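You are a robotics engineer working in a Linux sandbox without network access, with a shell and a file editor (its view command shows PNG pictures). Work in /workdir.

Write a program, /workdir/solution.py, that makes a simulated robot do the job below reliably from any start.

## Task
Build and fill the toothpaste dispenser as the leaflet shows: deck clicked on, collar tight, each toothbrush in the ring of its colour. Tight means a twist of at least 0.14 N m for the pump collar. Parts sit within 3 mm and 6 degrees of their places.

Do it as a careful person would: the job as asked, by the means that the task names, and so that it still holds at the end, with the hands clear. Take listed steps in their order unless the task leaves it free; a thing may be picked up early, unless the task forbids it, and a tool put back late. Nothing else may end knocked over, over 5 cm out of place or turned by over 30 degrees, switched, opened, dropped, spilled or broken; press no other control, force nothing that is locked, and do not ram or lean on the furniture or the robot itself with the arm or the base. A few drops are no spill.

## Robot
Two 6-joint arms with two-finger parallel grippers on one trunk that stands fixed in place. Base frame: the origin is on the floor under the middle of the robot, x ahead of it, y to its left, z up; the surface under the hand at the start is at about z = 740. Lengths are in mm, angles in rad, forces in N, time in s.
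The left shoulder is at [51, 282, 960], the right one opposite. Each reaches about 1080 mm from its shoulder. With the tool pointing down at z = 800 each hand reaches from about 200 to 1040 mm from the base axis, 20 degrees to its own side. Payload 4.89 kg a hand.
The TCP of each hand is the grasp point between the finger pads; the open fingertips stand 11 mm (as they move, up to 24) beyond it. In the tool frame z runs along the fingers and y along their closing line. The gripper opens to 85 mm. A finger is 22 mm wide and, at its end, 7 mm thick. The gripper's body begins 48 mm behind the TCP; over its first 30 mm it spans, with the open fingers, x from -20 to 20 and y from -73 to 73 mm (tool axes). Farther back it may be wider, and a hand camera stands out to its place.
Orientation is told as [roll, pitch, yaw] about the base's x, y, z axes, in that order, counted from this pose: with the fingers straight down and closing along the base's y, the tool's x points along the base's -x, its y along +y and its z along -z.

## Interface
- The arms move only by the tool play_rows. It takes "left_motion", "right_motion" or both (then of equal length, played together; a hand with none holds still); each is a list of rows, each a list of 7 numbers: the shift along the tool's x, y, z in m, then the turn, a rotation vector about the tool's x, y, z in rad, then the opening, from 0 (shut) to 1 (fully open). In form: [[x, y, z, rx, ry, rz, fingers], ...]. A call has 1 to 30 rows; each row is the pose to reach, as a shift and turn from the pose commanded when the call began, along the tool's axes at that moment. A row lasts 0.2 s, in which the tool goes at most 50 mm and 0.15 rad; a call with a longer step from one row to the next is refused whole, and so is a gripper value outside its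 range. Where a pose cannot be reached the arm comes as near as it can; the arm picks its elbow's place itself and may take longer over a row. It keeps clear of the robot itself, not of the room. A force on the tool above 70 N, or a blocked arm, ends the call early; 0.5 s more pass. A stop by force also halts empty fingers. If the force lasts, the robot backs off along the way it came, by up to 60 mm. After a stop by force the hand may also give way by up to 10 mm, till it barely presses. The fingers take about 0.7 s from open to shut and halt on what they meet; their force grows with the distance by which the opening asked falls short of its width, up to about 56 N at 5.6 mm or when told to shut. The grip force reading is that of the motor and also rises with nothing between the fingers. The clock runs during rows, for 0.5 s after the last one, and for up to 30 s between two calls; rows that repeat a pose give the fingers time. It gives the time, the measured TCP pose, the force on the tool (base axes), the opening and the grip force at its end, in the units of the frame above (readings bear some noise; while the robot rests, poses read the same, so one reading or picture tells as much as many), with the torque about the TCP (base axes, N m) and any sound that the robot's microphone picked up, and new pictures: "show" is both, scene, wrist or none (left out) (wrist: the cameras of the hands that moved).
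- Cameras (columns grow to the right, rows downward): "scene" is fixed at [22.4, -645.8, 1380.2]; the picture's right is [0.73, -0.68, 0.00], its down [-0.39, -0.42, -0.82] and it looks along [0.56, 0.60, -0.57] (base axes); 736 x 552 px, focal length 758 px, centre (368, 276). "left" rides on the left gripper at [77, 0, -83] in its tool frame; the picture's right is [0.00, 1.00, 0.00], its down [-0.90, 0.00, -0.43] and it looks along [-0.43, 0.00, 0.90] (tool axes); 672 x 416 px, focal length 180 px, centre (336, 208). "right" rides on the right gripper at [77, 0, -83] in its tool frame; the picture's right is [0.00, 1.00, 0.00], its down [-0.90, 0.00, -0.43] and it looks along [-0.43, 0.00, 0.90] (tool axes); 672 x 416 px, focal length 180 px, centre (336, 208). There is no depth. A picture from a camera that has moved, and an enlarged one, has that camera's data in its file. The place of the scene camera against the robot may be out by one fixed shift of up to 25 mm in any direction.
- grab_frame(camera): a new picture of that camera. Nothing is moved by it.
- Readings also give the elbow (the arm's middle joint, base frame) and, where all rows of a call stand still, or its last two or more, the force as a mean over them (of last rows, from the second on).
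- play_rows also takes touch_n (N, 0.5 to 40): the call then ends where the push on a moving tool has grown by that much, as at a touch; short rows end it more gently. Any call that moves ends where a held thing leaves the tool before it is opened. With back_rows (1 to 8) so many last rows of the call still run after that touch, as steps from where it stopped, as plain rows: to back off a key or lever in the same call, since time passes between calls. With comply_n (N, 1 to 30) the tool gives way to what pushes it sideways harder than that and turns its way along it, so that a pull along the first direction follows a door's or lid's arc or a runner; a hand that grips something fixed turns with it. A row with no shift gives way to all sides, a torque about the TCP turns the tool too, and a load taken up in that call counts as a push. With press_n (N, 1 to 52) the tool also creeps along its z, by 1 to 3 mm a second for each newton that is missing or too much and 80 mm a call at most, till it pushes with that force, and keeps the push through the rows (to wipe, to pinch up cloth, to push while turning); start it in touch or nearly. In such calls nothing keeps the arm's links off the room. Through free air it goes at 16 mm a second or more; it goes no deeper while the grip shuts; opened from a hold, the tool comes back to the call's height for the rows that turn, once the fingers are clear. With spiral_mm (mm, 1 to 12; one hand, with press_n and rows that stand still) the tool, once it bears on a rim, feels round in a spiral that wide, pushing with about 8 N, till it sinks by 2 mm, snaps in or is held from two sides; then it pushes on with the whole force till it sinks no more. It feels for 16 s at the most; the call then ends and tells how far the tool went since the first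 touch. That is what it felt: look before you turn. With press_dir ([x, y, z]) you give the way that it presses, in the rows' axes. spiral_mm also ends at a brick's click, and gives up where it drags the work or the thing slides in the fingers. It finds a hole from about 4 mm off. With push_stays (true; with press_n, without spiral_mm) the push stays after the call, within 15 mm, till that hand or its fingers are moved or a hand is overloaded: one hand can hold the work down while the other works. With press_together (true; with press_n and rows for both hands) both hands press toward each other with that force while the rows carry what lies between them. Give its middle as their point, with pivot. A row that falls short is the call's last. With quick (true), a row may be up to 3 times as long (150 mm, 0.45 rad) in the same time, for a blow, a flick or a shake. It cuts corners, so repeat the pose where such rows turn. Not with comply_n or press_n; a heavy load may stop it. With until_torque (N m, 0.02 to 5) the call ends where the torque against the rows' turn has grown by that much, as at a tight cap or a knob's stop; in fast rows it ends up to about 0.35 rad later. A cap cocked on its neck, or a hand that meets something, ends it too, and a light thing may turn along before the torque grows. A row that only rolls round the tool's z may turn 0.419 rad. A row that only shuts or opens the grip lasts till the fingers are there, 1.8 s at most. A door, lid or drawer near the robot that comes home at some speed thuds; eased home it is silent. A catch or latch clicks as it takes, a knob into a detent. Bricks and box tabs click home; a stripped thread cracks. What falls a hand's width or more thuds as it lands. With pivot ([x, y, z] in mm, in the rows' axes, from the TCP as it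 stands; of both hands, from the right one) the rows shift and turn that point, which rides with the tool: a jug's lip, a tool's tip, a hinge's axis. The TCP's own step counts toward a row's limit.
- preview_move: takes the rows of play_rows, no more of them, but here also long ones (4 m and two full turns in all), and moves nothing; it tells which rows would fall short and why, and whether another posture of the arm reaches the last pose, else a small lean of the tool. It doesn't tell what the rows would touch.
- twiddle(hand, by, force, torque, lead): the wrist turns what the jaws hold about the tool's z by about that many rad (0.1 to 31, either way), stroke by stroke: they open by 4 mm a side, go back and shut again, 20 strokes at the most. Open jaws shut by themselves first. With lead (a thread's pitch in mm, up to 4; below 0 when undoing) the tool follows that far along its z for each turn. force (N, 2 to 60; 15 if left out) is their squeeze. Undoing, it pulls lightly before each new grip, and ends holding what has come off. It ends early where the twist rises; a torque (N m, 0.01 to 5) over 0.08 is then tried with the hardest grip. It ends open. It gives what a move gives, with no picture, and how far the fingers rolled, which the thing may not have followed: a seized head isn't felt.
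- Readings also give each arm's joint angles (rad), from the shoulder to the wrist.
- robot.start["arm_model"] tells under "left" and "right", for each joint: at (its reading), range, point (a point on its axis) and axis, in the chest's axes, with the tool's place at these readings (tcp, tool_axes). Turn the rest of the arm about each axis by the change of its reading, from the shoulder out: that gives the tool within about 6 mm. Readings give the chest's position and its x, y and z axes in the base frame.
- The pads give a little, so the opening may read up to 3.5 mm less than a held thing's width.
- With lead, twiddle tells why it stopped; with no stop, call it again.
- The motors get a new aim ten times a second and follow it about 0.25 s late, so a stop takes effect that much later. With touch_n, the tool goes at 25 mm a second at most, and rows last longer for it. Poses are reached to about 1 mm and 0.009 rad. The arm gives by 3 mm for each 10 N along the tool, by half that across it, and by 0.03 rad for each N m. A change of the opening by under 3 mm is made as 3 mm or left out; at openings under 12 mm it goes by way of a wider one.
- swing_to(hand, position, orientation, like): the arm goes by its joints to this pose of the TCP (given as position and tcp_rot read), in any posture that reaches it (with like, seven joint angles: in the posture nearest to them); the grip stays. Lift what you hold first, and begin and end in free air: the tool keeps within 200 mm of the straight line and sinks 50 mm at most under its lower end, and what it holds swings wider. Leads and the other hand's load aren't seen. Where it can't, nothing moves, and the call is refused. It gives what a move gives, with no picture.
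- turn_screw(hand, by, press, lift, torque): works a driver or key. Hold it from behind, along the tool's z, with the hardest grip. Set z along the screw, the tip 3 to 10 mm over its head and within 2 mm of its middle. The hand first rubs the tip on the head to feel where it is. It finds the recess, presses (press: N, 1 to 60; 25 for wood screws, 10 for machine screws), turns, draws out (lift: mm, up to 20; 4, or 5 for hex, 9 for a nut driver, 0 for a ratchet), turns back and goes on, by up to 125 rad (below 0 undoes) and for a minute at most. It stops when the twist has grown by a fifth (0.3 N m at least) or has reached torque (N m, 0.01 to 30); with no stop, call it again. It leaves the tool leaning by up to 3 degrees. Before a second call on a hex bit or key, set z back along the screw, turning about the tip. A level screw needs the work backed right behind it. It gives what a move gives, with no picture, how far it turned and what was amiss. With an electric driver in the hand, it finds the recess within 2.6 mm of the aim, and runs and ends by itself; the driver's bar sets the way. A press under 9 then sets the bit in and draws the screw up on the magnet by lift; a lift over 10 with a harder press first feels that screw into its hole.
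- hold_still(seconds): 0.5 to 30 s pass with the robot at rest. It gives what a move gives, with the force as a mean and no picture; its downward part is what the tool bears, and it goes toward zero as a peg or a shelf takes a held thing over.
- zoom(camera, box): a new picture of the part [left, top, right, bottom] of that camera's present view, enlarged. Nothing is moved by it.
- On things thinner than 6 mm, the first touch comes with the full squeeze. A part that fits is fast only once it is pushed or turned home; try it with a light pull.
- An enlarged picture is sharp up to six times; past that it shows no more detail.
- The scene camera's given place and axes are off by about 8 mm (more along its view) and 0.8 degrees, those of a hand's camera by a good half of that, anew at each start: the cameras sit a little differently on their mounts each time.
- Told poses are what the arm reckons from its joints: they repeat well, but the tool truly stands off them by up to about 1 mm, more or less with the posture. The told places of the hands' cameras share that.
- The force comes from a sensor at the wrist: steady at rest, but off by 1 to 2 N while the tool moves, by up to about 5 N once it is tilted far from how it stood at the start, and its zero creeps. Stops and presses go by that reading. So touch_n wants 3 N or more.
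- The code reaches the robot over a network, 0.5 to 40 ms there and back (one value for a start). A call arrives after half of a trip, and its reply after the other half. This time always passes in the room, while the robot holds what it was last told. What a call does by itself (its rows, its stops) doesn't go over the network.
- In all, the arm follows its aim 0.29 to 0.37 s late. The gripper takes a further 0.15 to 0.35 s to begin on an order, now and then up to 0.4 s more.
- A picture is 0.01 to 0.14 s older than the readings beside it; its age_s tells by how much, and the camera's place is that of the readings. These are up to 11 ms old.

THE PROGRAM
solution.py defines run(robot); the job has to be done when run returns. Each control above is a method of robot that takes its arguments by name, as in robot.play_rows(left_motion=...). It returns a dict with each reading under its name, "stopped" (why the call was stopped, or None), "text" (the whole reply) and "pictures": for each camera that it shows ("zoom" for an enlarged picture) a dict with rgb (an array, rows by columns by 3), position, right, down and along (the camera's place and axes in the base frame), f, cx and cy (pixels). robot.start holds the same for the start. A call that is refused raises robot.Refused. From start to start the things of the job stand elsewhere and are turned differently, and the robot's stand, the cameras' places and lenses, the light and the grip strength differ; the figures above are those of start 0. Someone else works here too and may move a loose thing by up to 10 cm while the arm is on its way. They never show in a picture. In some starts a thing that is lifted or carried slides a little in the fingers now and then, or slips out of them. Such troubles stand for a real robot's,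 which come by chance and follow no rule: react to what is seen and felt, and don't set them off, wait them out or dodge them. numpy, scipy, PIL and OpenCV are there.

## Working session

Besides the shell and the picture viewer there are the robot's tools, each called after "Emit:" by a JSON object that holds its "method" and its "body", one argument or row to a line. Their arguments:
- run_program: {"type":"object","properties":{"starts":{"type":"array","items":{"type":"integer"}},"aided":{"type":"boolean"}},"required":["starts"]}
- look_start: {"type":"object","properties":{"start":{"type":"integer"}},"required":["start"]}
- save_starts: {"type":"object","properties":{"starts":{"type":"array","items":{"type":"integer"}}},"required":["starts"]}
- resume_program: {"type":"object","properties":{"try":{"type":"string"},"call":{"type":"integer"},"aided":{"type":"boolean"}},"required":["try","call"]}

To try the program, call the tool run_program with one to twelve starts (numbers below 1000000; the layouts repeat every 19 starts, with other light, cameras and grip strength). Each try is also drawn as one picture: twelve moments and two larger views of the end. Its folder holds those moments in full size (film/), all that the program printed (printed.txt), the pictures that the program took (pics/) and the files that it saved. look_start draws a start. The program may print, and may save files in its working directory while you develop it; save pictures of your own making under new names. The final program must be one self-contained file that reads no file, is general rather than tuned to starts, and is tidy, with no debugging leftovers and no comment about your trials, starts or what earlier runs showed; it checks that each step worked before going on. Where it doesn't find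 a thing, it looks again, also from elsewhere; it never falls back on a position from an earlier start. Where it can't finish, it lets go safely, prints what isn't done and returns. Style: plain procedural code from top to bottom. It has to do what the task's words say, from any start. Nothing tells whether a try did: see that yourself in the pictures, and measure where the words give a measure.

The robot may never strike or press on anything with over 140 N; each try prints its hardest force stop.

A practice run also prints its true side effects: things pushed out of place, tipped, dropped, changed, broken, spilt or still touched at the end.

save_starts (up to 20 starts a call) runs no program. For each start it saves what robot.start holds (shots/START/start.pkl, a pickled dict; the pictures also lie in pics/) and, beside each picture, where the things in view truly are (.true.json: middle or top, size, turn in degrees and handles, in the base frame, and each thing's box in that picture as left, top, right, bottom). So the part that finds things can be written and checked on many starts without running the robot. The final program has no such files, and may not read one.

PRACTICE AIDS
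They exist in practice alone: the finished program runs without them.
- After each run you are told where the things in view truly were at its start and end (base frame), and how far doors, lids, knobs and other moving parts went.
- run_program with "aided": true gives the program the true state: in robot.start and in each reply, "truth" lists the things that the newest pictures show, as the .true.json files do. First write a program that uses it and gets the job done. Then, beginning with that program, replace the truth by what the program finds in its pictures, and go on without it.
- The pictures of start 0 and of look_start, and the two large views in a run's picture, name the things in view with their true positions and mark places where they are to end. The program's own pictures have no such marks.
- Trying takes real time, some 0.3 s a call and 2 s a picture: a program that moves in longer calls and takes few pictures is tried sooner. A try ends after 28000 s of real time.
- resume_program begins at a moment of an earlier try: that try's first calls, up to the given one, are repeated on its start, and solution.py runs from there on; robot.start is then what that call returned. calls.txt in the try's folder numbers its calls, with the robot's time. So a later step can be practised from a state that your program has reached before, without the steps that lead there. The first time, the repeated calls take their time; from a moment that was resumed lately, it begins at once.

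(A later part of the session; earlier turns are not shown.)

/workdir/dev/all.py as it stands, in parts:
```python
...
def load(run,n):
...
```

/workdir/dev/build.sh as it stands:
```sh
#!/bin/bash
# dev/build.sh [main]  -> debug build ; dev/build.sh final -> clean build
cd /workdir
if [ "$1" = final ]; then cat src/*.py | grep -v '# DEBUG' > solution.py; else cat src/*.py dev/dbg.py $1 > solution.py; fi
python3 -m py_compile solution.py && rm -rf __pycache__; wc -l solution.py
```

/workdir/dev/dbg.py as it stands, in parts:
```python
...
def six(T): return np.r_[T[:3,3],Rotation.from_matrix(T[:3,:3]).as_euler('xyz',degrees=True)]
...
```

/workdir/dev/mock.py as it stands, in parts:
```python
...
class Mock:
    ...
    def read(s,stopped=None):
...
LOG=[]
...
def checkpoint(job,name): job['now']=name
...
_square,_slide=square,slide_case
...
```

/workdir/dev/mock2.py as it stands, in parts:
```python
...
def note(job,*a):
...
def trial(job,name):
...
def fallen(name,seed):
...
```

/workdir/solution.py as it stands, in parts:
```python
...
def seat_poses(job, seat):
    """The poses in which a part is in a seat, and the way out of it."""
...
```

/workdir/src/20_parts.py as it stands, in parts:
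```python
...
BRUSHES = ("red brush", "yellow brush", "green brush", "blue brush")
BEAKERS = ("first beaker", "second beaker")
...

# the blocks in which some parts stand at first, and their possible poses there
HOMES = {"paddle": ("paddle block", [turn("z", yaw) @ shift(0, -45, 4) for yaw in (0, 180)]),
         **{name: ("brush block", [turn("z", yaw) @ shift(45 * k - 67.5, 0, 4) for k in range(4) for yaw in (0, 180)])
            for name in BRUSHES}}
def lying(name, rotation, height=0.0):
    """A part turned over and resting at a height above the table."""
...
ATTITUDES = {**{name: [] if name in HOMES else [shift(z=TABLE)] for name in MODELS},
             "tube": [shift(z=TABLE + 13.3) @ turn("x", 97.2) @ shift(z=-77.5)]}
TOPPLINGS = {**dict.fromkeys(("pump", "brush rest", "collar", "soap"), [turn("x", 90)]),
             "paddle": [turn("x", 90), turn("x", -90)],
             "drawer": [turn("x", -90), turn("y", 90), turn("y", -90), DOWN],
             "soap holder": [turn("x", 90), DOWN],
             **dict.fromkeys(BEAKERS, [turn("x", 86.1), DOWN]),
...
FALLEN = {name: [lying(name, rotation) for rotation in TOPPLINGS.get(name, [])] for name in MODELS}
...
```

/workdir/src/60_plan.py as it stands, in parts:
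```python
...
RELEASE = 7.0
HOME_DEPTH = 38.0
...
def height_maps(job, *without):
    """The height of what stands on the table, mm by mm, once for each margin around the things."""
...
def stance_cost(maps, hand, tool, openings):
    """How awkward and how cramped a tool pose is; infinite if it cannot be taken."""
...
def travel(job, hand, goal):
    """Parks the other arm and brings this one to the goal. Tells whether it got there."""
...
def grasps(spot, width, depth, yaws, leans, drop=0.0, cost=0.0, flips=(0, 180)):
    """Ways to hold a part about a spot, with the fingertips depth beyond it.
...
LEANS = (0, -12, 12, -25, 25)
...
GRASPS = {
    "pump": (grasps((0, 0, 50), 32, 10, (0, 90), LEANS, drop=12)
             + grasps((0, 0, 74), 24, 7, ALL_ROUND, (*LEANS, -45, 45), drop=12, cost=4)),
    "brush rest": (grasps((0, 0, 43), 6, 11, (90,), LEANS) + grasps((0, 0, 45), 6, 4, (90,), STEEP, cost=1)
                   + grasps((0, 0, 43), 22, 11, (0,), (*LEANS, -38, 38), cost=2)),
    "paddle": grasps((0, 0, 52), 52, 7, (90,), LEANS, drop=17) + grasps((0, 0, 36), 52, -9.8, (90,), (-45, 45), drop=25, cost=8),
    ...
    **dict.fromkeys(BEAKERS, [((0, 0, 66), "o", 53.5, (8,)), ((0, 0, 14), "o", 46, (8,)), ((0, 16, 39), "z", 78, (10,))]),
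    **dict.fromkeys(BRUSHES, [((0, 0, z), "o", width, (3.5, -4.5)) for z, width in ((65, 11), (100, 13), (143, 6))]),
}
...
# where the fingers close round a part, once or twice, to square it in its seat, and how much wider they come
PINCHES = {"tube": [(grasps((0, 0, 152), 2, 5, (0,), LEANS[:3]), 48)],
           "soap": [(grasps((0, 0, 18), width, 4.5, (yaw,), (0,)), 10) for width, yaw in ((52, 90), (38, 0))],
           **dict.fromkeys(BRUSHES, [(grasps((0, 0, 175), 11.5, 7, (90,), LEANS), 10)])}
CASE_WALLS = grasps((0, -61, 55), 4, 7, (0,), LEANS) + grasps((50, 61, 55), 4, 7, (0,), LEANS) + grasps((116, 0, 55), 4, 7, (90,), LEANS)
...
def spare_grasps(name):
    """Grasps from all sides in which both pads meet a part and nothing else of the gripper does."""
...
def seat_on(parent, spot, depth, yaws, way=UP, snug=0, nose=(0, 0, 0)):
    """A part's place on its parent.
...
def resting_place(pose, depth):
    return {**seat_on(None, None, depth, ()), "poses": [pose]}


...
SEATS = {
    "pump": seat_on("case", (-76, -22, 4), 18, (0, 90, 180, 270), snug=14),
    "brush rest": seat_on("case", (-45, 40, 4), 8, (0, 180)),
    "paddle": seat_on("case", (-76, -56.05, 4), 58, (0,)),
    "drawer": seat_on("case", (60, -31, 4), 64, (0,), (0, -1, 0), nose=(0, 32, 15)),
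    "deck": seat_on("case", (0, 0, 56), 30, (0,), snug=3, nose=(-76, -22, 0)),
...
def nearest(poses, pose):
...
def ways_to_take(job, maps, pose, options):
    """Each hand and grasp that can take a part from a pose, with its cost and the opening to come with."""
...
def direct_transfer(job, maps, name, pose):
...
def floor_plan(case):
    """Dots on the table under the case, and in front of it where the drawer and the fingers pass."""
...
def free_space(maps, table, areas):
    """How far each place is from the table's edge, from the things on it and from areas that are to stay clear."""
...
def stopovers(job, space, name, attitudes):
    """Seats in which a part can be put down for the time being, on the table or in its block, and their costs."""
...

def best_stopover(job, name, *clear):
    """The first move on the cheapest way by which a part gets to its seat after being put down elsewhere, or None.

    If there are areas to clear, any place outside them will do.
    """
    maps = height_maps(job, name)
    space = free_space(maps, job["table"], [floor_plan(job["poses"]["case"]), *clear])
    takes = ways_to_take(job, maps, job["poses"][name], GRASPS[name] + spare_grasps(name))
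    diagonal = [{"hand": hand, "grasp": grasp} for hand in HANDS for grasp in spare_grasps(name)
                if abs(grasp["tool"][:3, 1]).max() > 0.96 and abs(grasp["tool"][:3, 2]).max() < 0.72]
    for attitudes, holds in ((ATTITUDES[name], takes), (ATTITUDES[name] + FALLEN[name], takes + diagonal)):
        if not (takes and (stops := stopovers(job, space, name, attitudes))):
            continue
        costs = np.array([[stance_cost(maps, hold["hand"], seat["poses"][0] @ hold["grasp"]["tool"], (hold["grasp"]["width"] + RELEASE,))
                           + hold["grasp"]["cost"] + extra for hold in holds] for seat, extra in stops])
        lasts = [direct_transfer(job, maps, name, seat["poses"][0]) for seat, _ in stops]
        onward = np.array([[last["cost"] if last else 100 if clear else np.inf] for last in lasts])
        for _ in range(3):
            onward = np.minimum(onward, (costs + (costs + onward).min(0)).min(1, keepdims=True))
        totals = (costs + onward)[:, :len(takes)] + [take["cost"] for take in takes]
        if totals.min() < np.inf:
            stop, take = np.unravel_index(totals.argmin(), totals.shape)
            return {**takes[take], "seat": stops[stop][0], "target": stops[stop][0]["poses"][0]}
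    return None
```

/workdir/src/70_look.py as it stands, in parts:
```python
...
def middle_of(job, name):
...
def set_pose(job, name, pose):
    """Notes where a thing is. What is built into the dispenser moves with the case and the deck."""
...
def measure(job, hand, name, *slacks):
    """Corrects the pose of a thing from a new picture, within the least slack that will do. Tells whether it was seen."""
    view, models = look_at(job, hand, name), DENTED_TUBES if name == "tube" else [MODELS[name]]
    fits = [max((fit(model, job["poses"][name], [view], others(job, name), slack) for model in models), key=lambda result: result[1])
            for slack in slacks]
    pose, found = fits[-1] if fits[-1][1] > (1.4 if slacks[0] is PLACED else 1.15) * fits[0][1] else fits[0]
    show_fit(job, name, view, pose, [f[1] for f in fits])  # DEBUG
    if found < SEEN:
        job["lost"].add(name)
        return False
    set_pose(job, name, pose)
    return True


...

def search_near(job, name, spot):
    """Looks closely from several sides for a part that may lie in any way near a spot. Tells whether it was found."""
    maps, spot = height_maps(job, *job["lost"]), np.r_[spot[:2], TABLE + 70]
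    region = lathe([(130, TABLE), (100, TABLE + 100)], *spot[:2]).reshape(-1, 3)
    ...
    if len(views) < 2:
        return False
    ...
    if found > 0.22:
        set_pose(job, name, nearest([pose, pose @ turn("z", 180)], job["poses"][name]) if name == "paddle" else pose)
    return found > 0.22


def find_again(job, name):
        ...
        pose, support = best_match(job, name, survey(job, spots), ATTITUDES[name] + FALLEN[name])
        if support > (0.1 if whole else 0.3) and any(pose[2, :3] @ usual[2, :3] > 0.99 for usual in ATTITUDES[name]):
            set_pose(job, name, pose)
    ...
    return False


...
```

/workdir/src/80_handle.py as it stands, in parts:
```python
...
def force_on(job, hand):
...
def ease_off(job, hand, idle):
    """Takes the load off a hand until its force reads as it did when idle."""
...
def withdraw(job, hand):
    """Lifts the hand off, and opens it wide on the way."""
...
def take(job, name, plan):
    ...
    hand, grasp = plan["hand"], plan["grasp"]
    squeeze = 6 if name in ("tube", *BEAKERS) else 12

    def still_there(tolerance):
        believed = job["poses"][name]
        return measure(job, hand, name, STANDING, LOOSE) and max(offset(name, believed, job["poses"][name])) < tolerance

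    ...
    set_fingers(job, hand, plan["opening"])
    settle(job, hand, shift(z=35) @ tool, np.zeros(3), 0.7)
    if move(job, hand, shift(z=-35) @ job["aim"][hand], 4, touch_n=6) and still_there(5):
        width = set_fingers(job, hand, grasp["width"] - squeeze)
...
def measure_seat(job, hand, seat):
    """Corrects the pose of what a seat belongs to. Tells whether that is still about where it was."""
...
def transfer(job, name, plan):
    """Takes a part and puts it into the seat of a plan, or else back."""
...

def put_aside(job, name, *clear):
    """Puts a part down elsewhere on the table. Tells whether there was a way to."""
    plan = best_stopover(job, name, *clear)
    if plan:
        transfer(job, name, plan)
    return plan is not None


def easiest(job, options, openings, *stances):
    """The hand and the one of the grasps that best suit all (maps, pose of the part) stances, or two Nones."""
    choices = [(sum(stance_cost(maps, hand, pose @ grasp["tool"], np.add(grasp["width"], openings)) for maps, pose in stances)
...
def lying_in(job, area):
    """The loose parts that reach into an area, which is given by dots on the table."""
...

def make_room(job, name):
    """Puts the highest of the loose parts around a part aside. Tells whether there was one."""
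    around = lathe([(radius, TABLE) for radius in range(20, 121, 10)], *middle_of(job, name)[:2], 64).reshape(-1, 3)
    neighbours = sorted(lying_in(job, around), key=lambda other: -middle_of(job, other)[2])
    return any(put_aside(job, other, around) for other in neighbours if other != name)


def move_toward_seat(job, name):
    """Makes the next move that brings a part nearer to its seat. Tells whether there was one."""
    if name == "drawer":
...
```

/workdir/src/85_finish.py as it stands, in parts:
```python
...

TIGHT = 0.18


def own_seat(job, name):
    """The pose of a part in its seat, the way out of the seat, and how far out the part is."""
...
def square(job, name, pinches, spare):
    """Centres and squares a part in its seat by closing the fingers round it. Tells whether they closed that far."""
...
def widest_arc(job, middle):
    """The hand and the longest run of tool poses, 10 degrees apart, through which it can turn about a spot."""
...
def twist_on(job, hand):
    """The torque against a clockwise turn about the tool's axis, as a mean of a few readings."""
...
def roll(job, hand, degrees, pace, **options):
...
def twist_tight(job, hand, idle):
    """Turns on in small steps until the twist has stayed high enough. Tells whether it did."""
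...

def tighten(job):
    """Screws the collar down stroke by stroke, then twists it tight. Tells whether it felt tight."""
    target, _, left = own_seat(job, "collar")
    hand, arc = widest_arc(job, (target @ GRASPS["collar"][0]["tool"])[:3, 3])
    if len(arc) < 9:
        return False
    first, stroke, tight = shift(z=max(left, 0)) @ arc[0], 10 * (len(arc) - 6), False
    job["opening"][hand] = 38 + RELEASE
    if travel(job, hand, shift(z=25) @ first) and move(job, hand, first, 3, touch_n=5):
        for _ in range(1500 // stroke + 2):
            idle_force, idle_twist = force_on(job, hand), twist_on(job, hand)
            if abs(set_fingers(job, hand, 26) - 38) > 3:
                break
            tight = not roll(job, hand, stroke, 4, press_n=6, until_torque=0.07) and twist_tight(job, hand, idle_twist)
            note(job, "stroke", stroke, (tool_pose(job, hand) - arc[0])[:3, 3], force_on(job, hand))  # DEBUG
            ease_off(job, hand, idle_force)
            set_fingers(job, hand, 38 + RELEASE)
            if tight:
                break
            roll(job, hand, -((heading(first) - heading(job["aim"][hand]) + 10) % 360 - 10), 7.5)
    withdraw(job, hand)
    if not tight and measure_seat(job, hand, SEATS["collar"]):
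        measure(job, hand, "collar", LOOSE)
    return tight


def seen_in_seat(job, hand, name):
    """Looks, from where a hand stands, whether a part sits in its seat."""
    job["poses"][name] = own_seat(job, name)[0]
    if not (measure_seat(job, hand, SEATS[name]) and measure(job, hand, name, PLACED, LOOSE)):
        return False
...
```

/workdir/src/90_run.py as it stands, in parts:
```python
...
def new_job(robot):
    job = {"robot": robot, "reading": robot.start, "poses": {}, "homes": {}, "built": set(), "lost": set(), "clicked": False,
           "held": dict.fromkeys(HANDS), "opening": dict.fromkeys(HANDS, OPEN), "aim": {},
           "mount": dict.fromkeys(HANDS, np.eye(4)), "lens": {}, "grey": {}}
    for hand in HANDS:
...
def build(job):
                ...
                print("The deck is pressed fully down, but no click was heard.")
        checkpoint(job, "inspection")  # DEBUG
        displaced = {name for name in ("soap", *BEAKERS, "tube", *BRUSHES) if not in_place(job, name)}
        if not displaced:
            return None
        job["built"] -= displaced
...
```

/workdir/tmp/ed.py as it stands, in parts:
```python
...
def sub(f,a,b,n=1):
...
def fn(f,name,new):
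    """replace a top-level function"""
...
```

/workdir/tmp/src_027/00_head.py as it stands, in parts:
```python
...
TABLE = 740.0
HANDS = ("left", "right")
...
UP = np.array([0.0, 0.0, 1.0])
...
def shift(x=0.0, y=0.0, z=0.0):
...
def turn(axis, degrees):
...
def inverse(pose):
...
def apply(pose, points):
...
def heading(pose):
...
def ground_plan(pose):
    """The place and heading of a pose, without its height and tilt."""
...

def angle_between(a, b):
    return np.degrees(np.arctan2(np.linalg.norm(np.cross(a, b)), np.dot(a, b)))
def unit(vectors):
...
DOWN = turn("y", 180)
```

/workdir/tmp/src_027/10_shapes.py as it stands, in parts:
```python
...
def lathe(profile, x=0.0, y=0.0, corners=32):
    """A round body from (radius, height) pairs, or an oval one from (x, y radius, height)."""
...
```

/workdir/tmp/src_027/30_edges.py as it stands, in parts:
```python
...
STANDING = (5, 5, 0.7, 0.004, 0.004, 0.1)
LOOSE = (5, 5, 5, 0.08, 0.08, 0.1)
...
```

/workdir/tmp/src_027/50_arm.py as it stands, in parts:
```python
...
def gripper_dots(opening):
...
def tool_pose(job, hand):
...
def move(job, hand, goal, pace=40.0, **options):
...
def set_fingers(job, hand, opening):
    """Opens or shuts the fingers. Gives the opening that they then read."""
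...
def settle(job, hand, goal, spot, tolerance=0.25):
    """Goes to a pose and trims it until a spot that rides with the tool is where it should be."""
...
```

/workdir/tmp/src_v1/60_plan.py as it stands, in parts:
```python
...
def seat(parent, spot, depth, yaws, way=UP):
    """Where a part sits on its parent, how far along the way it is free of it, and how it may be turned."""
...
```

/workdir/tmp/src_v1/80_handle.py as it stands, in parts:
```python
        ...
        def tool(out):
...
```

View /workdir/runs/029_start11/film.png

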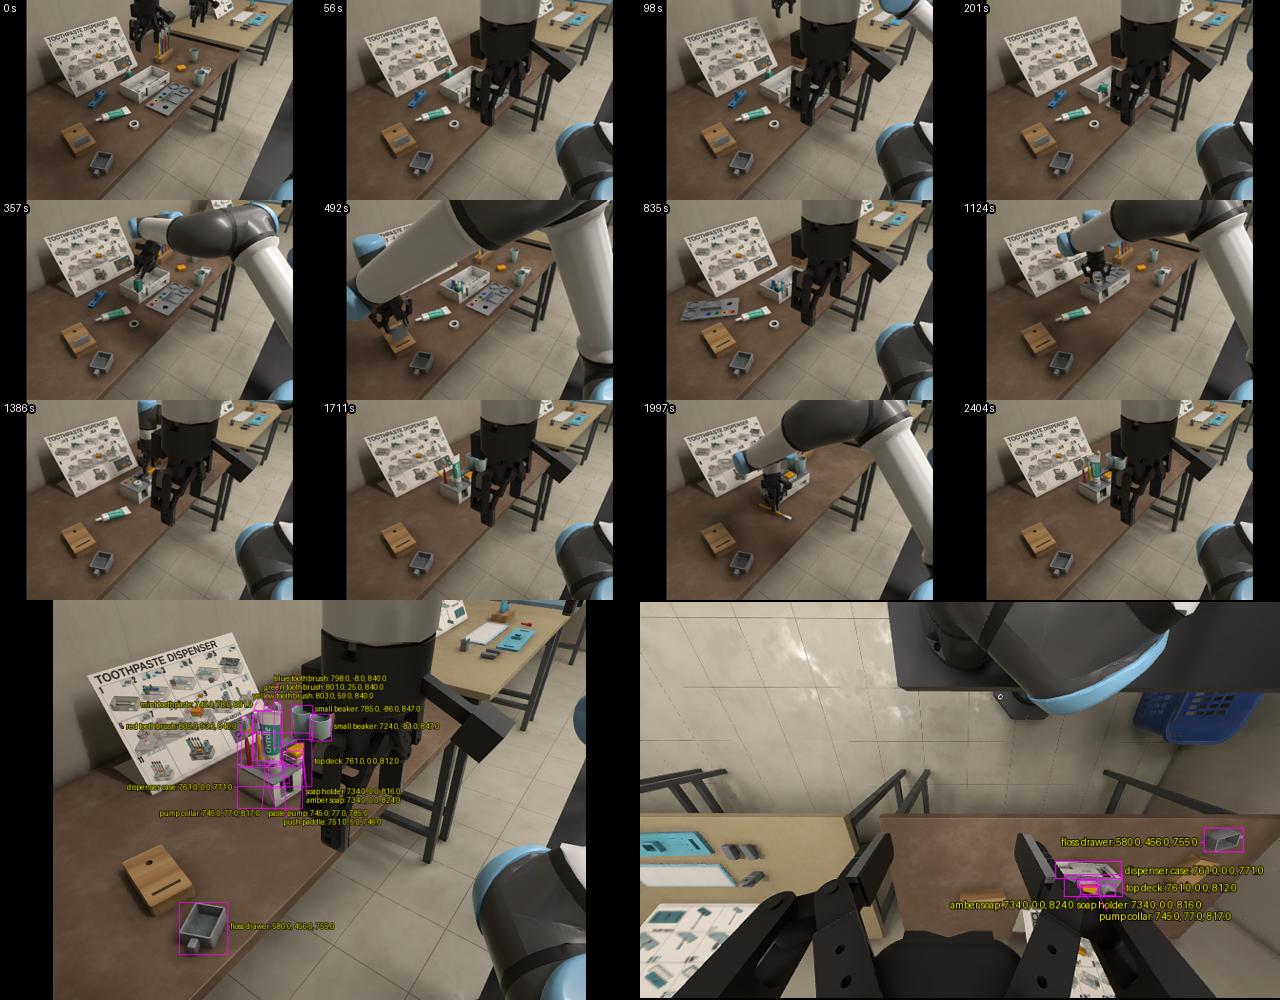

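```bash
cd /workdir; cp -r src tmp/src_v1; grep -h "pinch [0-4]\.[0-9] " runs/02[5-9]_*/log.txt | awk '{print $4, ($5>5?"squeezed":"free")}' | sort | uniq -c; cd tmp; cat > e.py <<'E'
from ed import *
sub('60_plan','''           **dict.fromkeys(BRUSHES, [(grasps((0, 0, 175), 11.5, 7, (90,), LEANS), 10)])}''',
 '''           **dict.fromkeys(BRUSHES, [(grasps((0, -4.5, 175), 12.6, 7, (0,), LEANS), 12)])}''')
sub('60_plan','''for z, width in ((65, 11), (100, 13), (143, 6))]''','''for z, width in ((14, 11), (40, 11), (65, 11), (100, 13), (143, 6))]''')
sub('60_plan','''    return {**seat_on(None, None, depth, ()), "poses": [pose]}''','''    return {**seat_on(None, None, depth, (), snug=5), "poses": [pose]}''')
fn('60_plan','best_stopover','''def best_stopover(job, name, *clear):
    """The first move on the cheapest way by which a part gets to its seat after being put down elsewhere, or None.

    If there are areas to clear, any place outside them will do. So does any free place for a part that leans on something.
    """
    maps, pose = height_maps(job, name), job["poses"][name]
    space = free_space(maps, job["table"], [floor_plan(job["poses"]["case"]), *clear])
    options, stable = GRASPS[name] + spare_grasps(name), ATTITUDES[name] + FALLEN[name]
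    takes = ways_to_take(job, maps, pose, options)
    diagonal = [{"hand": hand, "grasp": grasp} for hand in HANDS for grasp in options
                if abs(grasp["tool"][:3, 1]).max() > 0.96 and abs(grasp["tool"][:3, 2]).max() < 0.72]
    leaning = [] if tilted_like(pose, [np.eye(4), *stable]) else [lying(name, inverse(ground_plan(pose)) @ pose, 3)]
    for attitudes, holds in ((ATTITUDES[name], takes), (stable, takes + diagonal), (leaning, takes)):
        if not (takes and (stops := stopovers(job, space, name, attitudes))):
            continue
        costs = np.array([[stance_cost(maps, hold["hand"], seat["poses"][0] @ hold["grasp"]["tool"], (hold["grasp"]["width"] + RELEASE,))
                           + hold["grasp"]["cost"] + extra for hold in holds] for seat, extra in stops])
        lasts = [direct_transfer(job, maps, name, seat["poses"][0]) for seat, _ in stops]
        onward = np.array([[last["cost"] if last else 100 if clear or attitudes is leaning else np.inf] for last in lasts])
        for _ in range(3):
            onward = np.minimum(onward, (costs + (costs + onward).min(0)).min(1, keepdims=True))
        totals = (costs + onward)[:, :len(takes)] + [take["cost"] for take in takes]
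        if totals.min() < np.inf:
            stop, take = np.unravel_index(totals.argmin(), totals.shape)
            return {**takes[take], "seat": stops[stop][0], "target": stops[stop][0]["poses"][0]}
    return None
''')
sub('00_head','''def angle_between(a, b):''','''def tilted_like(pose, attitudes):
    """Whether a pose has about the same side up as one of the attitudes."""
    return any(pose[2, :3] @ attitude[2, :3] > 0.99 for attitude in attitudes)


def angle_between(a, b):''')
sub('70_look','''any(pose[2, :3] @ usual[2, :3] > 0.99 for usual in ATTITUDES[name]):''','''tilted_like(pose, ATTITUDES[name]):''')
sub('70_look','''nearest([pose, pose @ turn("z", 180)], job["poses"][name]) if name == "paddle" else pose)''','''nearest([pose, pose @ LOOKALIKES.get(name, np.eye(4))], job["poses"][name]))''')
sub('20_parts','''# the blocks in which some''','''# turns after which a part looks all but the same
LOOKALIKES = {"paddle": turn("z", 180), "collar": shift(z=17) @ DOWN}

# the blocks in which some''')
sub('80_handle','''    squeeze = 6 if name in ("tube", *BEAKERS) else 12
''','''    squeeze = 6 if name in ("tube", *BEAKERS) else 12
    lies_flat = any(np.allclose(job["poses"][name][2], attitude[2], rtol=0.001, atol=0.02) for attitude in FALLEN[name])
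    slacks = [STANDING] if lies_flat else [STANDING, LOOSE]
''')
sub('80_handle','''measure(job, hand, name, STANDING, LOOSE) and max''','''measure(job, hand, name, *slacks) and max''')
sub('80_handle','''    settle(job, hand, shift(z=35) @ tool, np.zeros(3), 0.7)
    if move(job, hand, shift(z=-35) @ job["aim"][hand], 4, touch_n=6) and still_there(5):''','''    run_up = 35 * unit(UP - tool[2, 1] * tool[:3, 1])
    settle(job, hand, shift(*run_up) @ tool, np.zeros(3), 0.7)
    if move(job, hand, shift(*-run_up) @ job["aim"][hand], 4, touch_n=6) and still_there(5):''')
fn('80_handle','put_aside','''def put_aside(job, name, *clear):
    """Puts a part down elsewhere, to be looked at afresh if it had toppled. Tells whether there was a way to."""
    toppled = not tilted_like(job["poses"][name], [np.eye(4), *ATTITUDES[name]])
    plan = best_stopover(job, name, *clear)
    if plan:
        transfer(job, name, plan)
        if toppled and plan["seat"]["depth"] < HOME_DEPTH:
            job["lost"].add(name)
    return plan is not None
''')
fn('80_handle','make_room','''def make_room(job, name):
    """Puts the highest of the loose parts around a part aside. Tells whether there was one."""
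    around = lathe([(radius, TABLE) for radius in range(20, 121, 10)], *middle_of(job, name)[:2], 64).reshape(-1, 3)
    neighbours = sorted(lying_in(job, around), key=lambda other: -middle_of(job, other)[2])
    cleared = any(put_aside(job, other, around) for other in neighbours if other not in (name, *HOMES))
    if cleared and name not in job["built"]:
        job["lost"].add(name)
    return cleared
''')
sub('80_handle','''        job["lost"].add(name)
        withdraw(job, hand)
    return job["held"][hand] is not None''','''        job["lost"].add(name)
        job["jolted"] |= "tube" in job["built"] and np.linalg.norm((pose - job["poses"]["tube"])[:2, 3]) < 200
        withdraw(job, hand)
    return job["held"][hand] is not None''')
sub('90_run','''"lost": set(), "clicked": False,
           "held": dict''','''"lost": set(),
           "clicked": False, "jolted": False, "held askew": False,
           "held": dict''')
sub('90_run','''        checkpoint(job, "inspection")  # DEBUG
''','''        checkpoint(job, "inspection")  # DEBUG
        if job["jolted"]:
            job["jolted"] = not square(job, "tube", *PINCHES["tube"][0])
''')
fn('85_finish','tighten','''def tighten(job):
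    """Screws the collar down stroke by stroke, then twists it tight. Tells whether it felt tight.

    A collar that turns on and on without taking the thread is noted as lying upside down.
    """
    target, _, left = own_seat(job, "collar")
    hand, arc = widest_arc(job, (target @ GRASPS["collar"][0]["tool"])[:3, 3])
    if len(arc) < 9:
        return False
    first, stroke, turned, tight = shift(z=max(left, 0)) @ arc[0], 10 * (len(arc) - 6), 0.0, False
    job["opening"][hand] = 38 + RELEASE
    if travel(job, hand, shift(z=25) @ first) and move(job, hand, first, 3, touch_n=5):
        while turned < MOST_TURNS * 360:
            idle_force, idle_twist = force_on(job, hand), twist_on(job, hand)
            if abs(set_fingers(job, hand, 26) - 38) > 3:
                break
            tight = not roll(job, hand, stroke, 4, press_n=6, until_torque=0.07) and twist_tight(job, hand, idle_twist)
            note(job, "stroke", stroke, (tool_pose(job, hand) - arc[0])[:3, 3], force_on(job, hand))  # DEBUG
            ease_off(job, hand, idle_force)
            set_fingers(job, hand, 38 + RELEASE)
            if tight:
                break
            angle = (heading(first) - heading(job["aim"][hand]) + 10) % 360 - 10
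            roll(job, hand, -angle, 7.5)
            turned += max(angle, 20)
    withdraw(job, hand)
    if not tight and measure_seat(job, hand, SEATS["collar"]) and measure(job, hand, "collar", LOOSE) and turned >= MOST_TURNS * 360:
        job["poses"]["collar"] = job["poses"]["collar"] @ LOOKALIKES["collar"]
    return tight
''')
sub('85_finish','TIGHT = 0.18\n','TIGHT = 0.18\nMOST_TURNS = 5\n')
E
cat ed.py; python e.py; cd ..; dev/build.sh dev/none.py; grep -c stroke runs/02[78]*/log.txt | awk -F: '{printf "%s ",$2}'; cat dev/mock2.py
```

```text
      9 1.9 squeezed
      6 2.0 squeezed
      3 2.1 squeezed
      3 2.2 squeezed
      2 3.2 free
      1 3.3 free
      2 3.6 free
import re,sys
def sub(f,a,b,n=1):
    p='/workdir/src/'+f;s=open(p).read()
    assert s.count(a)>=1,(f,a)
    assert n!=1 or s.count(a)==1,(f,a,s.count(a))
    open(p,'w').write(s.replace(a,b))
def fn(f,name,new):
    """replace a top-level function"""
    p='/workdir/src/'+f;s=open(p).read()
    m=re.search(r'^def '+name+r'\(.*?(?=^\S|\Z)',s,re.S|re.M);assert m,name
    tail=m.group(0)[len(m.group(0).rstrip('\n')):]
    open(p,'w').write(s[:m.start()]+(new.strip('\n')+tail if new.strip() else '')+s[m.end():])
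2103 solution.py
5 5 0 5 5 0 5 5 5 5 5 5 5 5 5 0 5 5 5 5 0 # re-grasp planning after drops: saved real falls (a:b) or random ones (part seeds...)
import sys;ARG=sys.argv[1:];sys.argv=['x']
exec(open('/workdir/dev/mock.py').read())
def note(job,*a):
    if a[0]=='=== transfer': LOG.append(f"{a[1][:6]}{'' if a[-1] else '*'}:{a[2][0]}{a[3]:.0f}")
    elif a[0].startswith('==='): LOG.append(a[0][4:])
def trial(job,name):
    job['lost']=set();job['held']=dict.fromkeys(HANDS);job['aim']={h:PARKED[h] for h in HANDS};job['opening']=dict.fromkeys(HANDS,85.)
    job['robot']=Mock(job);job['reading']=job['robot'].read();LOG.clear();t=time.time()
    ok=install(job,name);return ok,f"{' '.join(LOG)} {'unreach' if job.get('unreach') else ''} cpu{time.time()-t:.0f}"
def fallen(name,seed):
    r=np.random.default_rng(seed);job=stock(seed%19);job['built']={'case'};job['failed']=[];job['homes']={n:job['poses'][n] for n in HOMES}
    for n in SEATS:
        if n=='drawer': set_pose(job,'case',case_site(job))
        if n==name: break
        job['poses'][n]=seat_poses(job,SEATS[n])[0][0];job['built'].add(n)
    maps=height_maps(job,name);A=ATTITUDES[name]+FALLEN[name];k=seed%len(A);a,b=middle_of(job,name),middle_of(job,'case')
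    while True:
        p=a+(b-a)*r.uniform(.2,1)+r.normal(size=3)*70;T=turn('z',r.uniform(0,360))@A[k];T=shift(*(p-apply(T,MODELS[name]['middle']))[:2])@T
        d=apply(T,np.r_[MODELS[name]['dots'],MODELS[name]['extremes']])
        if headroom(maps,d)[0]>-.5 and inside(job['table'],d).min()>0: break
    job['poses'][name]=T;return job,k
if __name__=='__main__' and ARG:
  if ':' in ARG[0]:
    for a in ARG:
        name,pose,sup,job=pickle.load(open(f'/workdir/tmp/b/{a}.pkl','rb'))
        for n in job.get('skipped',()): job['poses'][n]=seat_poses(job,SEATS[n])[0][0];job['built'].add(n)
        for o in [laid_like(MODELS[name],pose,A) for A in FALLEN[name]]:
            if max(offset(name,o,pose))<5: pose=o
        job['homes']={n:p for n,p in stock(int(a.split(':')[0]))['poses'].items() if n in HOMES};set_pose(job,name,pose);print(a,name,*trial(job,name),flush=True)
  else:
    for name in ARG[2:]:
        name=name.replace('_',' ');bad=[];t=time.time();n=0
        for seed in range(int(ARG[0]),int(ARG[1])):
            job,k=fallen(name,seed);ok,txt=trial(job,name);n+=txt.count(':')
            if not ok: bad.append(f'{seed}/a{k}')
        print(name,'failed',len(bad),' '.join(bad),'moves',n,'cpu%.0f'%(time.time()-t),flush=True)Traceback (most recent call last):
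  File "/workdir/tmp/e.py", line 2, in <module>
    sub('60_plan','''           **dict.fromkeys(BRUSHES, [(grasps((0, 0, 175), 11.5, 7, (90,), LEANS), 10)])}''',
    ~~~^^^^^^^^^^^^^^^^^^^^^^^^^^^^^^^^^^^^^^^^^^^^^^^^^^^^^^^^^^^^^^^^^^^^^^^^^^^^^^^^^^^^^^^^^^^^^^^^^^^^^^^^^^
     '''           **dict.fromkeys(BRUSHES, [(grasps((0, -4.5, 175), 12.6, 7, (0,), LEANS), 12)])}''')
     ^^^^^^^^^^^^^^^^^^^^^^^^^^^^^^^^^^^^^^^^^^^^^^^^^^^^^^^^^^^^^^^^^^^^^^^^^^^^^^^^^^^^^^^^^^^^^^^^^
  File "/workdir/tmp/ed.py", line 3, in sub
    p='/workdir/src/'+f;s=open(p).read()
                          ~~~~^^^
FileNotFoundError: [Errno 2] No such file or directory: '/workdir/src/60_plan'
```

```bash
cd /workdir/tmp; diff -rq ../src src_v1; sed -i -E "s/^(sub|fn)\('([0-9]{2}_[a-z]+)'/\1('\2.py'/" e.py; cat >> e.py <<'E'
sub('60_plan.py','grasps((0, 0, 152), 2, 5,','grasps((0, 0, 152), 1.2, 5,')
E
python e.py && cd .. && dev/build.sh dev/none.py && cat dev/mock.py
```

```text
Files ../src/00_head.py and src_v1/00_head.py differ
Files ../src/10_shapes.py and src_v1/10_shapes.py differ
Files ../src/20_parts.py and src_v1/20_parts.py differ
Files ../src/30_edges.py and src_v1/30_edges.py differ
Files ../src/40_camera.py and src_v1/40_camera.py differ
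Files ../src/45_detect.py and src_v1/45_detect.py differ
Files ../src/50_arm.py and src_v1/50_arm.py differ
Files ../src/60_plan.py and src_v1/60_plan.py differ
Only in ../src: 65_search.py
Files ../src/70_look.py and src_v1/70_look.py differ
Files ../src/80_handle.py and src_v1/80_handle.py differ
Only in ../src: 85_finish.py
Only in ../src: 90_run.py
Only in src_v1: src
2132 solution.py
# kinematic dry run: real planning and motion code, perfect perception and contacts
exec(open('/workdir/dev/all.py').read())
class Mock:
    class Refused(Exception): pass
    def __init__(s,job): s.job=job;s.T={h:job['aim'][h].copy() for h in HANDS};s.w={h:85. for h in HANDS};s.t=0;s.width=0;s.turned=0
    def read(s,stopped=None):
        r={'t':s.t,'stopped':stopped,'text':'snap'}
        for h in HANDS:
            r[h+'_position']=s.T[h][:3,3];r[h+'_tcp_rot']=Rotation.from_matrix((s.T[h]@DOWN)[:3,:3]).as_euler('xyz');r[h+'_contact_force']=[0,0,0]
            r[h+'_moment']=[0,0,.3*(s.turned>18 and s.w[h]<39)];r[h+'_gripper_width']=s.w[h];r[h+'_gripper_force']=0
        return r
    def hold_still(s,seconds): s.t+=seconds;return s.read()
    def play_rows(s,**k):
        h='left' if 'left_motion' in k else 'right';B=s.T[h];assert len(k[h+'_motion'])<=30
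        for r in k[h+'_motion']:
            T=B@nudged(np.eye(4),np.r_[np.array(r[:3])*1000,r[3:6]],np.zeros(3));d=inverse(s.T[h])@T
            assert np.linalg.norm(d[:3,3])<=50 and np.linalg.norm(rotation_vector(d))<=.15,('step',six(d))
            if joints(h,T) is None: s.job.setdefault('unreach',set()).add(s.job.get('now'))
            s.T[h]=T;s.t+=.2
            w=r[6]*85;s.w[h]=max(w,s.width) if s.w[h]>=s.width-1e-6 else w
            if 'until_torque' in k:
                s.turned+=np.linalg.norm(rotation_vector(d))
                if s.turned>18: return s.read('torque')
        s.t+=.5;return s.read()
LOG=[]
def note(job,*a):
    if a[0]=='=== transfer' and (a[3]>3.5 or not a[-1]): LOG.append(f"{a[1][:3]}{'' if a[-1] else '*'}:{a[2][0]}{a[3]:.0f}")
    if a[0]=='pushed' and a[2]: LOG.append(f'P{a[1][0]}{a[2]:.0f}')
    if a[0]=='=== slide case': LOG.append(f'SLIDE{a[1] and a[1][0]}{a[2][[0,1,5]].round()}')
    if a[0]=='stroke' and a[1]<150 and f'S{a[1]}' not in LOG: LOG.append(f'S{a[1]}')
def checkpoint(job,name): job['now']=name
def measure(job,hand,name,*a): job['lost'].discard(name);return True
def measure_grip(job,hand): return True
def heard(job,hand): pass
def inspect(job): return []
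def face_right(*a): return True
_take,_push,_tighten,_route=take,push_home,tighten,route
def take(job,name,plan): job['robot'].width=plan['grasp']['width'];return _take(job,name,plan)
def push_home(job,name): job['robot'].width=0;return _push(job,name)
_square,_slide=square,slide_case
def square(job,*a): job['robot'].width=0;return _square(job,*a)
def slide_case(job,*a): job['robot'].width=4;return _slide(job,*a)
def find_again(job,name): LOG.append('FIND');job['lost'].discard(name);return True
def tighten(job): job['robot'].width=38;return _tighten(job)
def route(job,hand,goal):
    r=_route(job,hand,goal)
    if r is None: LOG.append('NOROUTE')
    return r
def dry(job):
    job['robot']=Mock(job);job['reading']=job['robot'].read();job['built']=set();job['clicked']=True;job['homes']={};LOG.clear();t=time.time()
    r=build(job);stand_down(job);return f"{' '.join(LOG)} | {r} {job.get('unreach','')} {job['robot'].t:.0f}s cpu{time.time()-t:.0f}"
BASE=pickle.load(open('/workdir/runs/025_start8/cp/pump.pkl','rb'))
import copy
def stock(s):
    fs=sorted(f for f in glob.glob('/workdir/runs/*/cp/pump.pkl') if int(f.split('start')[1].split('/')[0].split('_')[0])%19==s)
    if not fs: return None
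    j=pickle.load(open(fs[-1],'rb'))
    if int(fs[-1].split('/')[3][:3])<26:
        p=j['poses']['leaflet']@shift(0,95,0);j['poses']['leaflet']=p@turn('z',180) if p[0,1]<0 else p
    return j
def random_layout(seed):
    r=np.random.default_rng(seed);U=r.uniform;j=copy.deepcopy(BASE);x0=U(310,520);yc=U(-165,45);P=j['poses']={}
    j['table']=np.array([[x0,yc-680],[x0+695,yc+680]])
    def hull(n,T): return cv2.convexHull(apply(T,MODELS[n]['faces']).reshape(-1,3)[:,:2].astype(np.float32))
    def gap(a,b): return min(-cv2.pointPolygonTest(q,tuple(map(float,p[0])),True) for u,q in((a,b),(b,a)) for p in u) if cv2.intersectConvexConvex(a,b)[0]==0 else -1
    def put(n,f,att=None):
        for _ in range(500):
            x,y,yaw=f();T=shift(x,y)@turn('z',yaw)@(ATTITUDES[n][0])
            h=hull(n,T)
            if h[:,0,0].min()>x0+10 and all(gap(h,hull(m,Q))>22 for m,Q in P.items()): P[n]=T;return
        raise ValueError
    try:
        put('leaflet',lambda:(x0+95+U(398,468),yc+U(-120,80),-90+U(-13,13)))
        put('case',lambda:(x0+U(220,300),yc+U(-65,90),r.choice([-90,90],p=[.6,.4])+U(-25,25)))
        put('deck',lambda:(x0+U(65,130),yc+U(-60,75),-90+U(-8,8)))
        put('brush block',lambda:(x0+U(300,370),yc-U(150,350),-90+U(-30,30)))
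        put('paddle block',lambda:(x0+U(95,300),yc+U(360,450),-90+U(-30,30)))
        for n in('tube','brush rest','drawer','pump','collar'): put(n,lambda:(x0+U(40,450),yc+U(120,500),U(0,360)))
        for n in(*BEAKERS,'soap holder','soap'): put(n,lambda:(x0+U(40,440),yc-U(100,500),U(0,360)))
    except ValueError: return random_layout(seed+100000)
    P['paddle']=P['paddle block']@shift(0,-45,4)
    for k,c in enumerate(('yellow','blue','red','green')): P[c+' brush']=P['brush block']@shift(45*k-67.5,0,4)
    return j
if __name__=='__main__':
    for s in map(int,sys.argv[1:]):
        j=stock(s) if s<19 else random_layout(s)
        if j: print(s,six(j['poses']['case'])[[0,1,5]].round(),dry(j),flush=True)
```

```bash
cd /workdir; export OMP_NUM_THREADS=1; sed -i "s/def __init__(s,job): s.job=job;/def __init__(s,job): s.job=job;job['jolted']=True;job['held askew']=False;/" dev/mock.py
python - <<'E'
s=open('/workdir/dev/mock.py').read()
s=s.replace("def square(job,*a): job['robot'].width=0;return _square(job,*a)","""def square(job,*a):
    job['robot'].width=0;r=_square(job,*a)
    if not r: LOG.append('NOPINCH '+a[0])
    return r
_finish=finish
def finish(job,name): job['held askew']=True;return _finish(job,name)""")
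open('/workdir/dev/mock.py','w').write(s)
E
(timeout 550 python dev/mock.py 0 1 2 3 4 5 6 7 8 9 > tmp/m1.txt 2>&1 &  timeout 550 python dev/mock.py 10 11 12 13 14 15 16 17 18 > tmp/m2.txt 2>&1; wait); cat tmp/m1.txt tmp/m2.txt | cut -c1-170
```

```text
0 [566.   4.  87.] tub*:l8 tub:l5 | None  806s cpu22
1 [ 677. -100.  -87.] dec*:r0 tub:l6 | None  822s cpu15
2 [ 776. -165.  -97.] dec*:r0 tub:l5 | None  816s cpu14
3 [ 639. -154. -103.] dec*:r0 tub:l6 | None  802s cpu14
4 [606. -29. -93.] dec*:r0 tub:l5 | None  840s cpu15
5 [593.  14. -86.] dec*:l0 tub*:l9 tub:l6 | None  801s cpu20
6 [ 743.  -39. -106.] dec*:r0 tub:l5 | None  806s cpu13
7 [ 756.   12. -112.] dec*:l0 tub:l5 | None  800s cpu13
8 [ 624. -143.  -81.] dec*:r0 tub:l6 | None  807s cpu13
9 [ 774. -212.   79.] pum:l7 dra:r5 tub*:l8 tub:l6 | None {'pump'} 816s cpu18
10 [654. -93. -97.] dec*:l1 tub:l5 | None  787s cpu14
11 [757.  -1. -93.] dec*:l0 tub:l6 | None  807s cpu13
12 [750. -81. -93.] dec*:l1 tub:l5 | None  791s cpu13
13 [762. -46.  87.] dec*:r0 SLIDEr[ 0. 30. 12.] tub:l6 red:r5 yel:r5 gre:r4 | None  895s cpu15
14 [664. -70.  93.] SLIDEl[ 0. 12.  0.] tub*:l8 tub:l5 | None  868s cpu20
15 [746. -52. -99.] dec*:l1 tub:l5 | None  817s cpu13
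16 [ 643. -134.   65.] SLIDEl[-6.  6.  4.] tub:l6 | None  809s cpu12
17 [666.  63. -87.] dec*:l0 tub:l5 | None  804s cpu13
18 [613.  36. -91.] dec*:l0 tub:l6 | None  777s cpu14
```

```bash
cd /workdir; export OMP_NUM_THREADS=1; cat > tmp/t3.py <<'E'
import sys;sys.argv=['x']
exec(open('/workdir/dev/mock2.py').read())
for run,cp,name in (('029_start6','drawer','paddle'),('029_start10','drawer','paddle'),('029_start14','yellow brush','red brush'),('029_start13','yellow brush','red brush')):
    job=pickle.load(open(f'/workdir/runs/{run}/cp/{cp}.pkl','rb'));print(run,name,*trial(job,name),flush=True)
E
(timeout 560 python tmp/t3.py > tmp/m1.txt 2>&1 & timeout 560 python dev/mock2.py 0 12 paddle red_brush collar > tmp/m2.txt 2>&1; wait); cut -c1-260 tmp/m1.txt tmp/m2.txt
```

```text
029_start6 paddle True paddle*:l8 FIND paddle*:l10 paddle:l0  cpu4
029_start10 paddle True paddle*:r8 FIND paddle:r13  cpu6
029_start14 red brush True red br*:r10 FIND red br:r13  cpu42
029_start13 red brush True red br*:r16 FIND red br:r13  cpu39
paddle failed 0  moves 24 cpu43
red brush failed 0  moves 23 cpu87
collar failed 0  moves 15 cpu317
```

```bash
cd /workdir; export OMP_NUM_THREADS=1; cat > tmp/t3.py <<'E'
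import sys;sys.argv=['x']
exec(open('/workdir/dev/mock2.py').read())
for seed in (15,3,9):
    job,k=fallen('collar',seed);job['poses']['collar']=seat_poses(job,SEATS['collar'])[0][0]@LOOKALIKES['collar'];print(seed,*trial(job,'collar'),flush=True)
E
timeout 560 python tmp/t3.py | cut -c1-200; dev/build.sh final; grep -n "DEBUG\|note(\|checkpoint\|show_fit\|open(" solution.py
```

```text
2044 solution.py
```

```bash
cd /workdir; export OMP_NUM_THREADS=1; cat > tmp/t3.py <<'E'
import sys;sys.argv=['x']
exec(open('/workdir/dev/mock2.py').read())
_t=transfer;t0=time.time()
def transfer(job,name,plan):
    print(round(time.time()-t0),name,plan['hand'],six(plan['grasp']['tool']),six(job['poses'][name]),'->',six(plan['target']),flush=True);_t(job,name,plan)
for seed in (15,):
    job,k=fallen('collar',seed);job['poses']['collar']=seat_poses(job,SEATS['collar'])[0][0]@LOOKALIKES['collar']
    print(len(spare_grasps('collar')),len(ways_to_take(job,height_maps(job,'collar'),job['poses']['collar'],spare_grasps('collar'))),flush=True)
    print(seed,*trial(job,'collar'),flush=True)
E
timeout 250 python tmp/t3.py 2>&1 | cut -c1-250
```

```text
1296 200
98 collar left [ -0.     0.    -8.53   0.     0.   -75.  ] [736.42  26.37 825.   180.     0.    80.93] -> [630.  85. 760. 180.   0.  90.]
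211 collar left [ -0.     0.    -8.53   0.     0.   -75.  ] [630.   85.  758.5 180.    0.   90. ] -> [630.  85. 760. 180.   0.  90.]
```

```bash
cd /workdir; export OMP_NUM_THREADS=1; cat > tmp/t3.py <<'E'
import sys;sys.argv=['x']
exec(open('/workdir/dev/mock2.py').read())
job,k=fallen('collar',15);name='collar';maps=height_maps(job,name)
D=[g for g in spare_grasps(name) if abs(g["tool"][:3, 1]).max() > 0.99 and abs(g["tool"][:3, 2]).max() < 0.72 and g['tool'][2,2]>0 and g['tool'][1,2]<-0.5]
for g in D:
    print(six(g['tool']),g['width'],[round(apply(A@g['tool'],gripper_dots(38))[:,2].min()-740,1) for A in (lying(name,DOWN),FALLEN[name][0])],
     [stance_cost(maps,h,shift(630,85)@turn('z',90)@A@g['tool'],(45,)) for h in HANDS for A in (lying(name,turn('x',180)),FALLEN[name][0])])
E
timeout 250 python tmp/t3.py 2>&1 | cut -c1-250
```

```text
[  0.    12.04  -3.54   0.   -45.    90.  ] 38 [np.float64(-3.5), np.float64(7.0)] [inf, np.float64(2.5319147374054594), inf, np.float64(2.51078855332379)]
[  0.    12.04  -3.54   0.    45.   -90.  ] 38 [np.float64(-3.5), np.float64(7.0)] [np.float64(inf), np.float64(2.2822445279535173), inf, np.float64(2.3033707120351865)]
[  0.    14.17  -5.67   0.   -45.    90.  ] 38 [np.float64(-1.4), np.float64(9.1)] [inf, np.float64(2.5317733007124326), inf, np.float64(2.510594912963434)]
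[  0.    14.17  -5.67   0.    45.   -90.  ] 38 [np.float64(-1.4), np.float64(9.1)] [np.float64(inf), np.float64(2.2823859646465445), inf, np.float64(2.3035643523955427)]
[  0.   17.7  -9.2   0.  -45.   90. ] 38 [np.float64(2.1), np.float64(12.6)] [inf, np.float64(2.531535051586104), inf, np.float64(2.510269551177336)]
[  0.   17.7  -9.2   0.   45.  -90. ] 38 [np.float64(2.1), np.float64(12.6)] [np.float64(inf), np.float64(2.2826242137728725), inf, np.float64(2.303889714181641)]
[ 17.37  17.37   8.5   90.     0.   -45.  ] 17 [np.float64(-54.5), np.float64(12.3)] [inf, np.float64(2.404031024013433), inf, inf]
[ 17.37  17.37   8.5  -90.     0.   135.  ] 17 [np.float64(-54.5), np.float64(12.3)] [inf, np.float64(2.410128241345549), inf, inf]
[-17.37  17.37   8.5   90.     0.    45.  ] 17 [np.float64(-54.5), np.float64(12.3)] [inf, np.float64(inf), inf, np.float64(inf)]
[ -17.37   17.37    8.5   -90.      0.   -135.  ] 17 [np.float64(-54.5), np.float64(12.3)] [inf, np.float64(inf), inf, np.float64(inf)]
[ 24.45  24.45   8.5   90.     0.   -45.  ] 17 [np.float64(-54.5), np.float64(19.4)] [inf, np.float64(2.405752592760015), inf, inf]
[ 24.45  24.45   8.5  -90.     0.   135.  ] 17 [np.float64(-54.5), np.float64(19.4)] [inf, np.float64(2.408406672598967), inf, inf]
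[-24.45  24.45   8.5   90.     0.    45.  ] 17 [np.float64(-54.5), np.float64(19.4)] [inf, np.float64(inf), inf, np.float64(inf)]
[ -24.45   24.45    8.5   -90.      0.   -135.  ] 17 [np.float64(-54.5), np.float64(19.4)] [inf, np.float64(inf), inf, np.float64(inf)]
```

```bash
cd /workdir/tmp; export OMP_NUM_THREADS=1; cat > e.py <<'E'
from ed import *
sub('20_parts.py','''{**dict.fromkeys(("pump", "brush rest", "collar", "soap"), [turn("x", 90)]),''','''{**dict.fromkeys(("pump", "brush rest", "soap"), [turn("x", 90)]),''')
sub('20_parts.py','''             "soap holder": [turn("x", 90), DOWN],''','''             **dict.fromkeys(("collar", "soap holder"), [turn("x", 90), DOWN]),''')
sub('70_look.py','''set_pose(job, name, nearest([pose, pose @ LOOKALIKES.get(name, np.eye(4))], job["poses"][name]))''','''set_found(job, name, pose)''')
sub('70_look.py','''tilted_like(pose, ATTITUDES[name]):
            set_pose(job, name, pose)''','''tilted_like(pose, ATTITUDES[name]):
            set_found(job, name, pose)''')
sub('70_look.py','''def search_near(job, name, spot):''','''def set_found(job, name, pose):
    """Notes where a lost thing is. Of two poses that look alike, the one nearer to its last is taken."""
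    set_pose(job, name, nearest([pose, pose @ LOOKALIKES.get(name, np.eye(4))], job["poses"][name]))


def search_near(job, name, spot):''')
E
python e.py; cd ..; cat > tmp/t3.py <<'E'
import sys;sys.argv=['x']
exec(open('/workdir/dev/mock2.py').read())
_t=transfer;t0=time.time()
def transfer(job,name,plan):
    print(round(time.time()-t0),name,plan['hand'],six(plan['grasp']['tool']),six(job['poses'][name]),'->',six(plan['target']),flush=True);_t(job,name,plan)
for seed in (15,):
    job,k=fallen('collar',seed);job['poses']['collar']=seat_poses(job,SEATS['collar'])[0][0]@LOOKALIKES['collar']
    print(seed,*trial(job,'collar'),flush=True)
E
timeout 500 python tmp/t3.py 2>&1 | cut -c1-250; dev/build.sh final
```

```text
99 collar left [   0.      0.     -8.53    0.      0.   -165.  ] [736.42  26.37 825.   180.     0.    80.93] -> [630.  85. 757. 180.   0. -45.]
209 collar left [  0.   17.7  -9.2   0.  -45.   90. ] [630.  85. 757. 180.   0. -45.] -> [ 561.01  -11.01  759.     90.      0.   -135.  ]
209 collar left [   0.     14.17   26.17 -180.    -45.    -90.  ] [ 561.01  -11.01  759.     90.     -0.   -135.  ] -> [736.42  26.37 808.     0.     0.   -39.07]
15 True collar*:l8 FIND collar*:l11 FIND collar:l8  cpu210
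2049 solution.py
```

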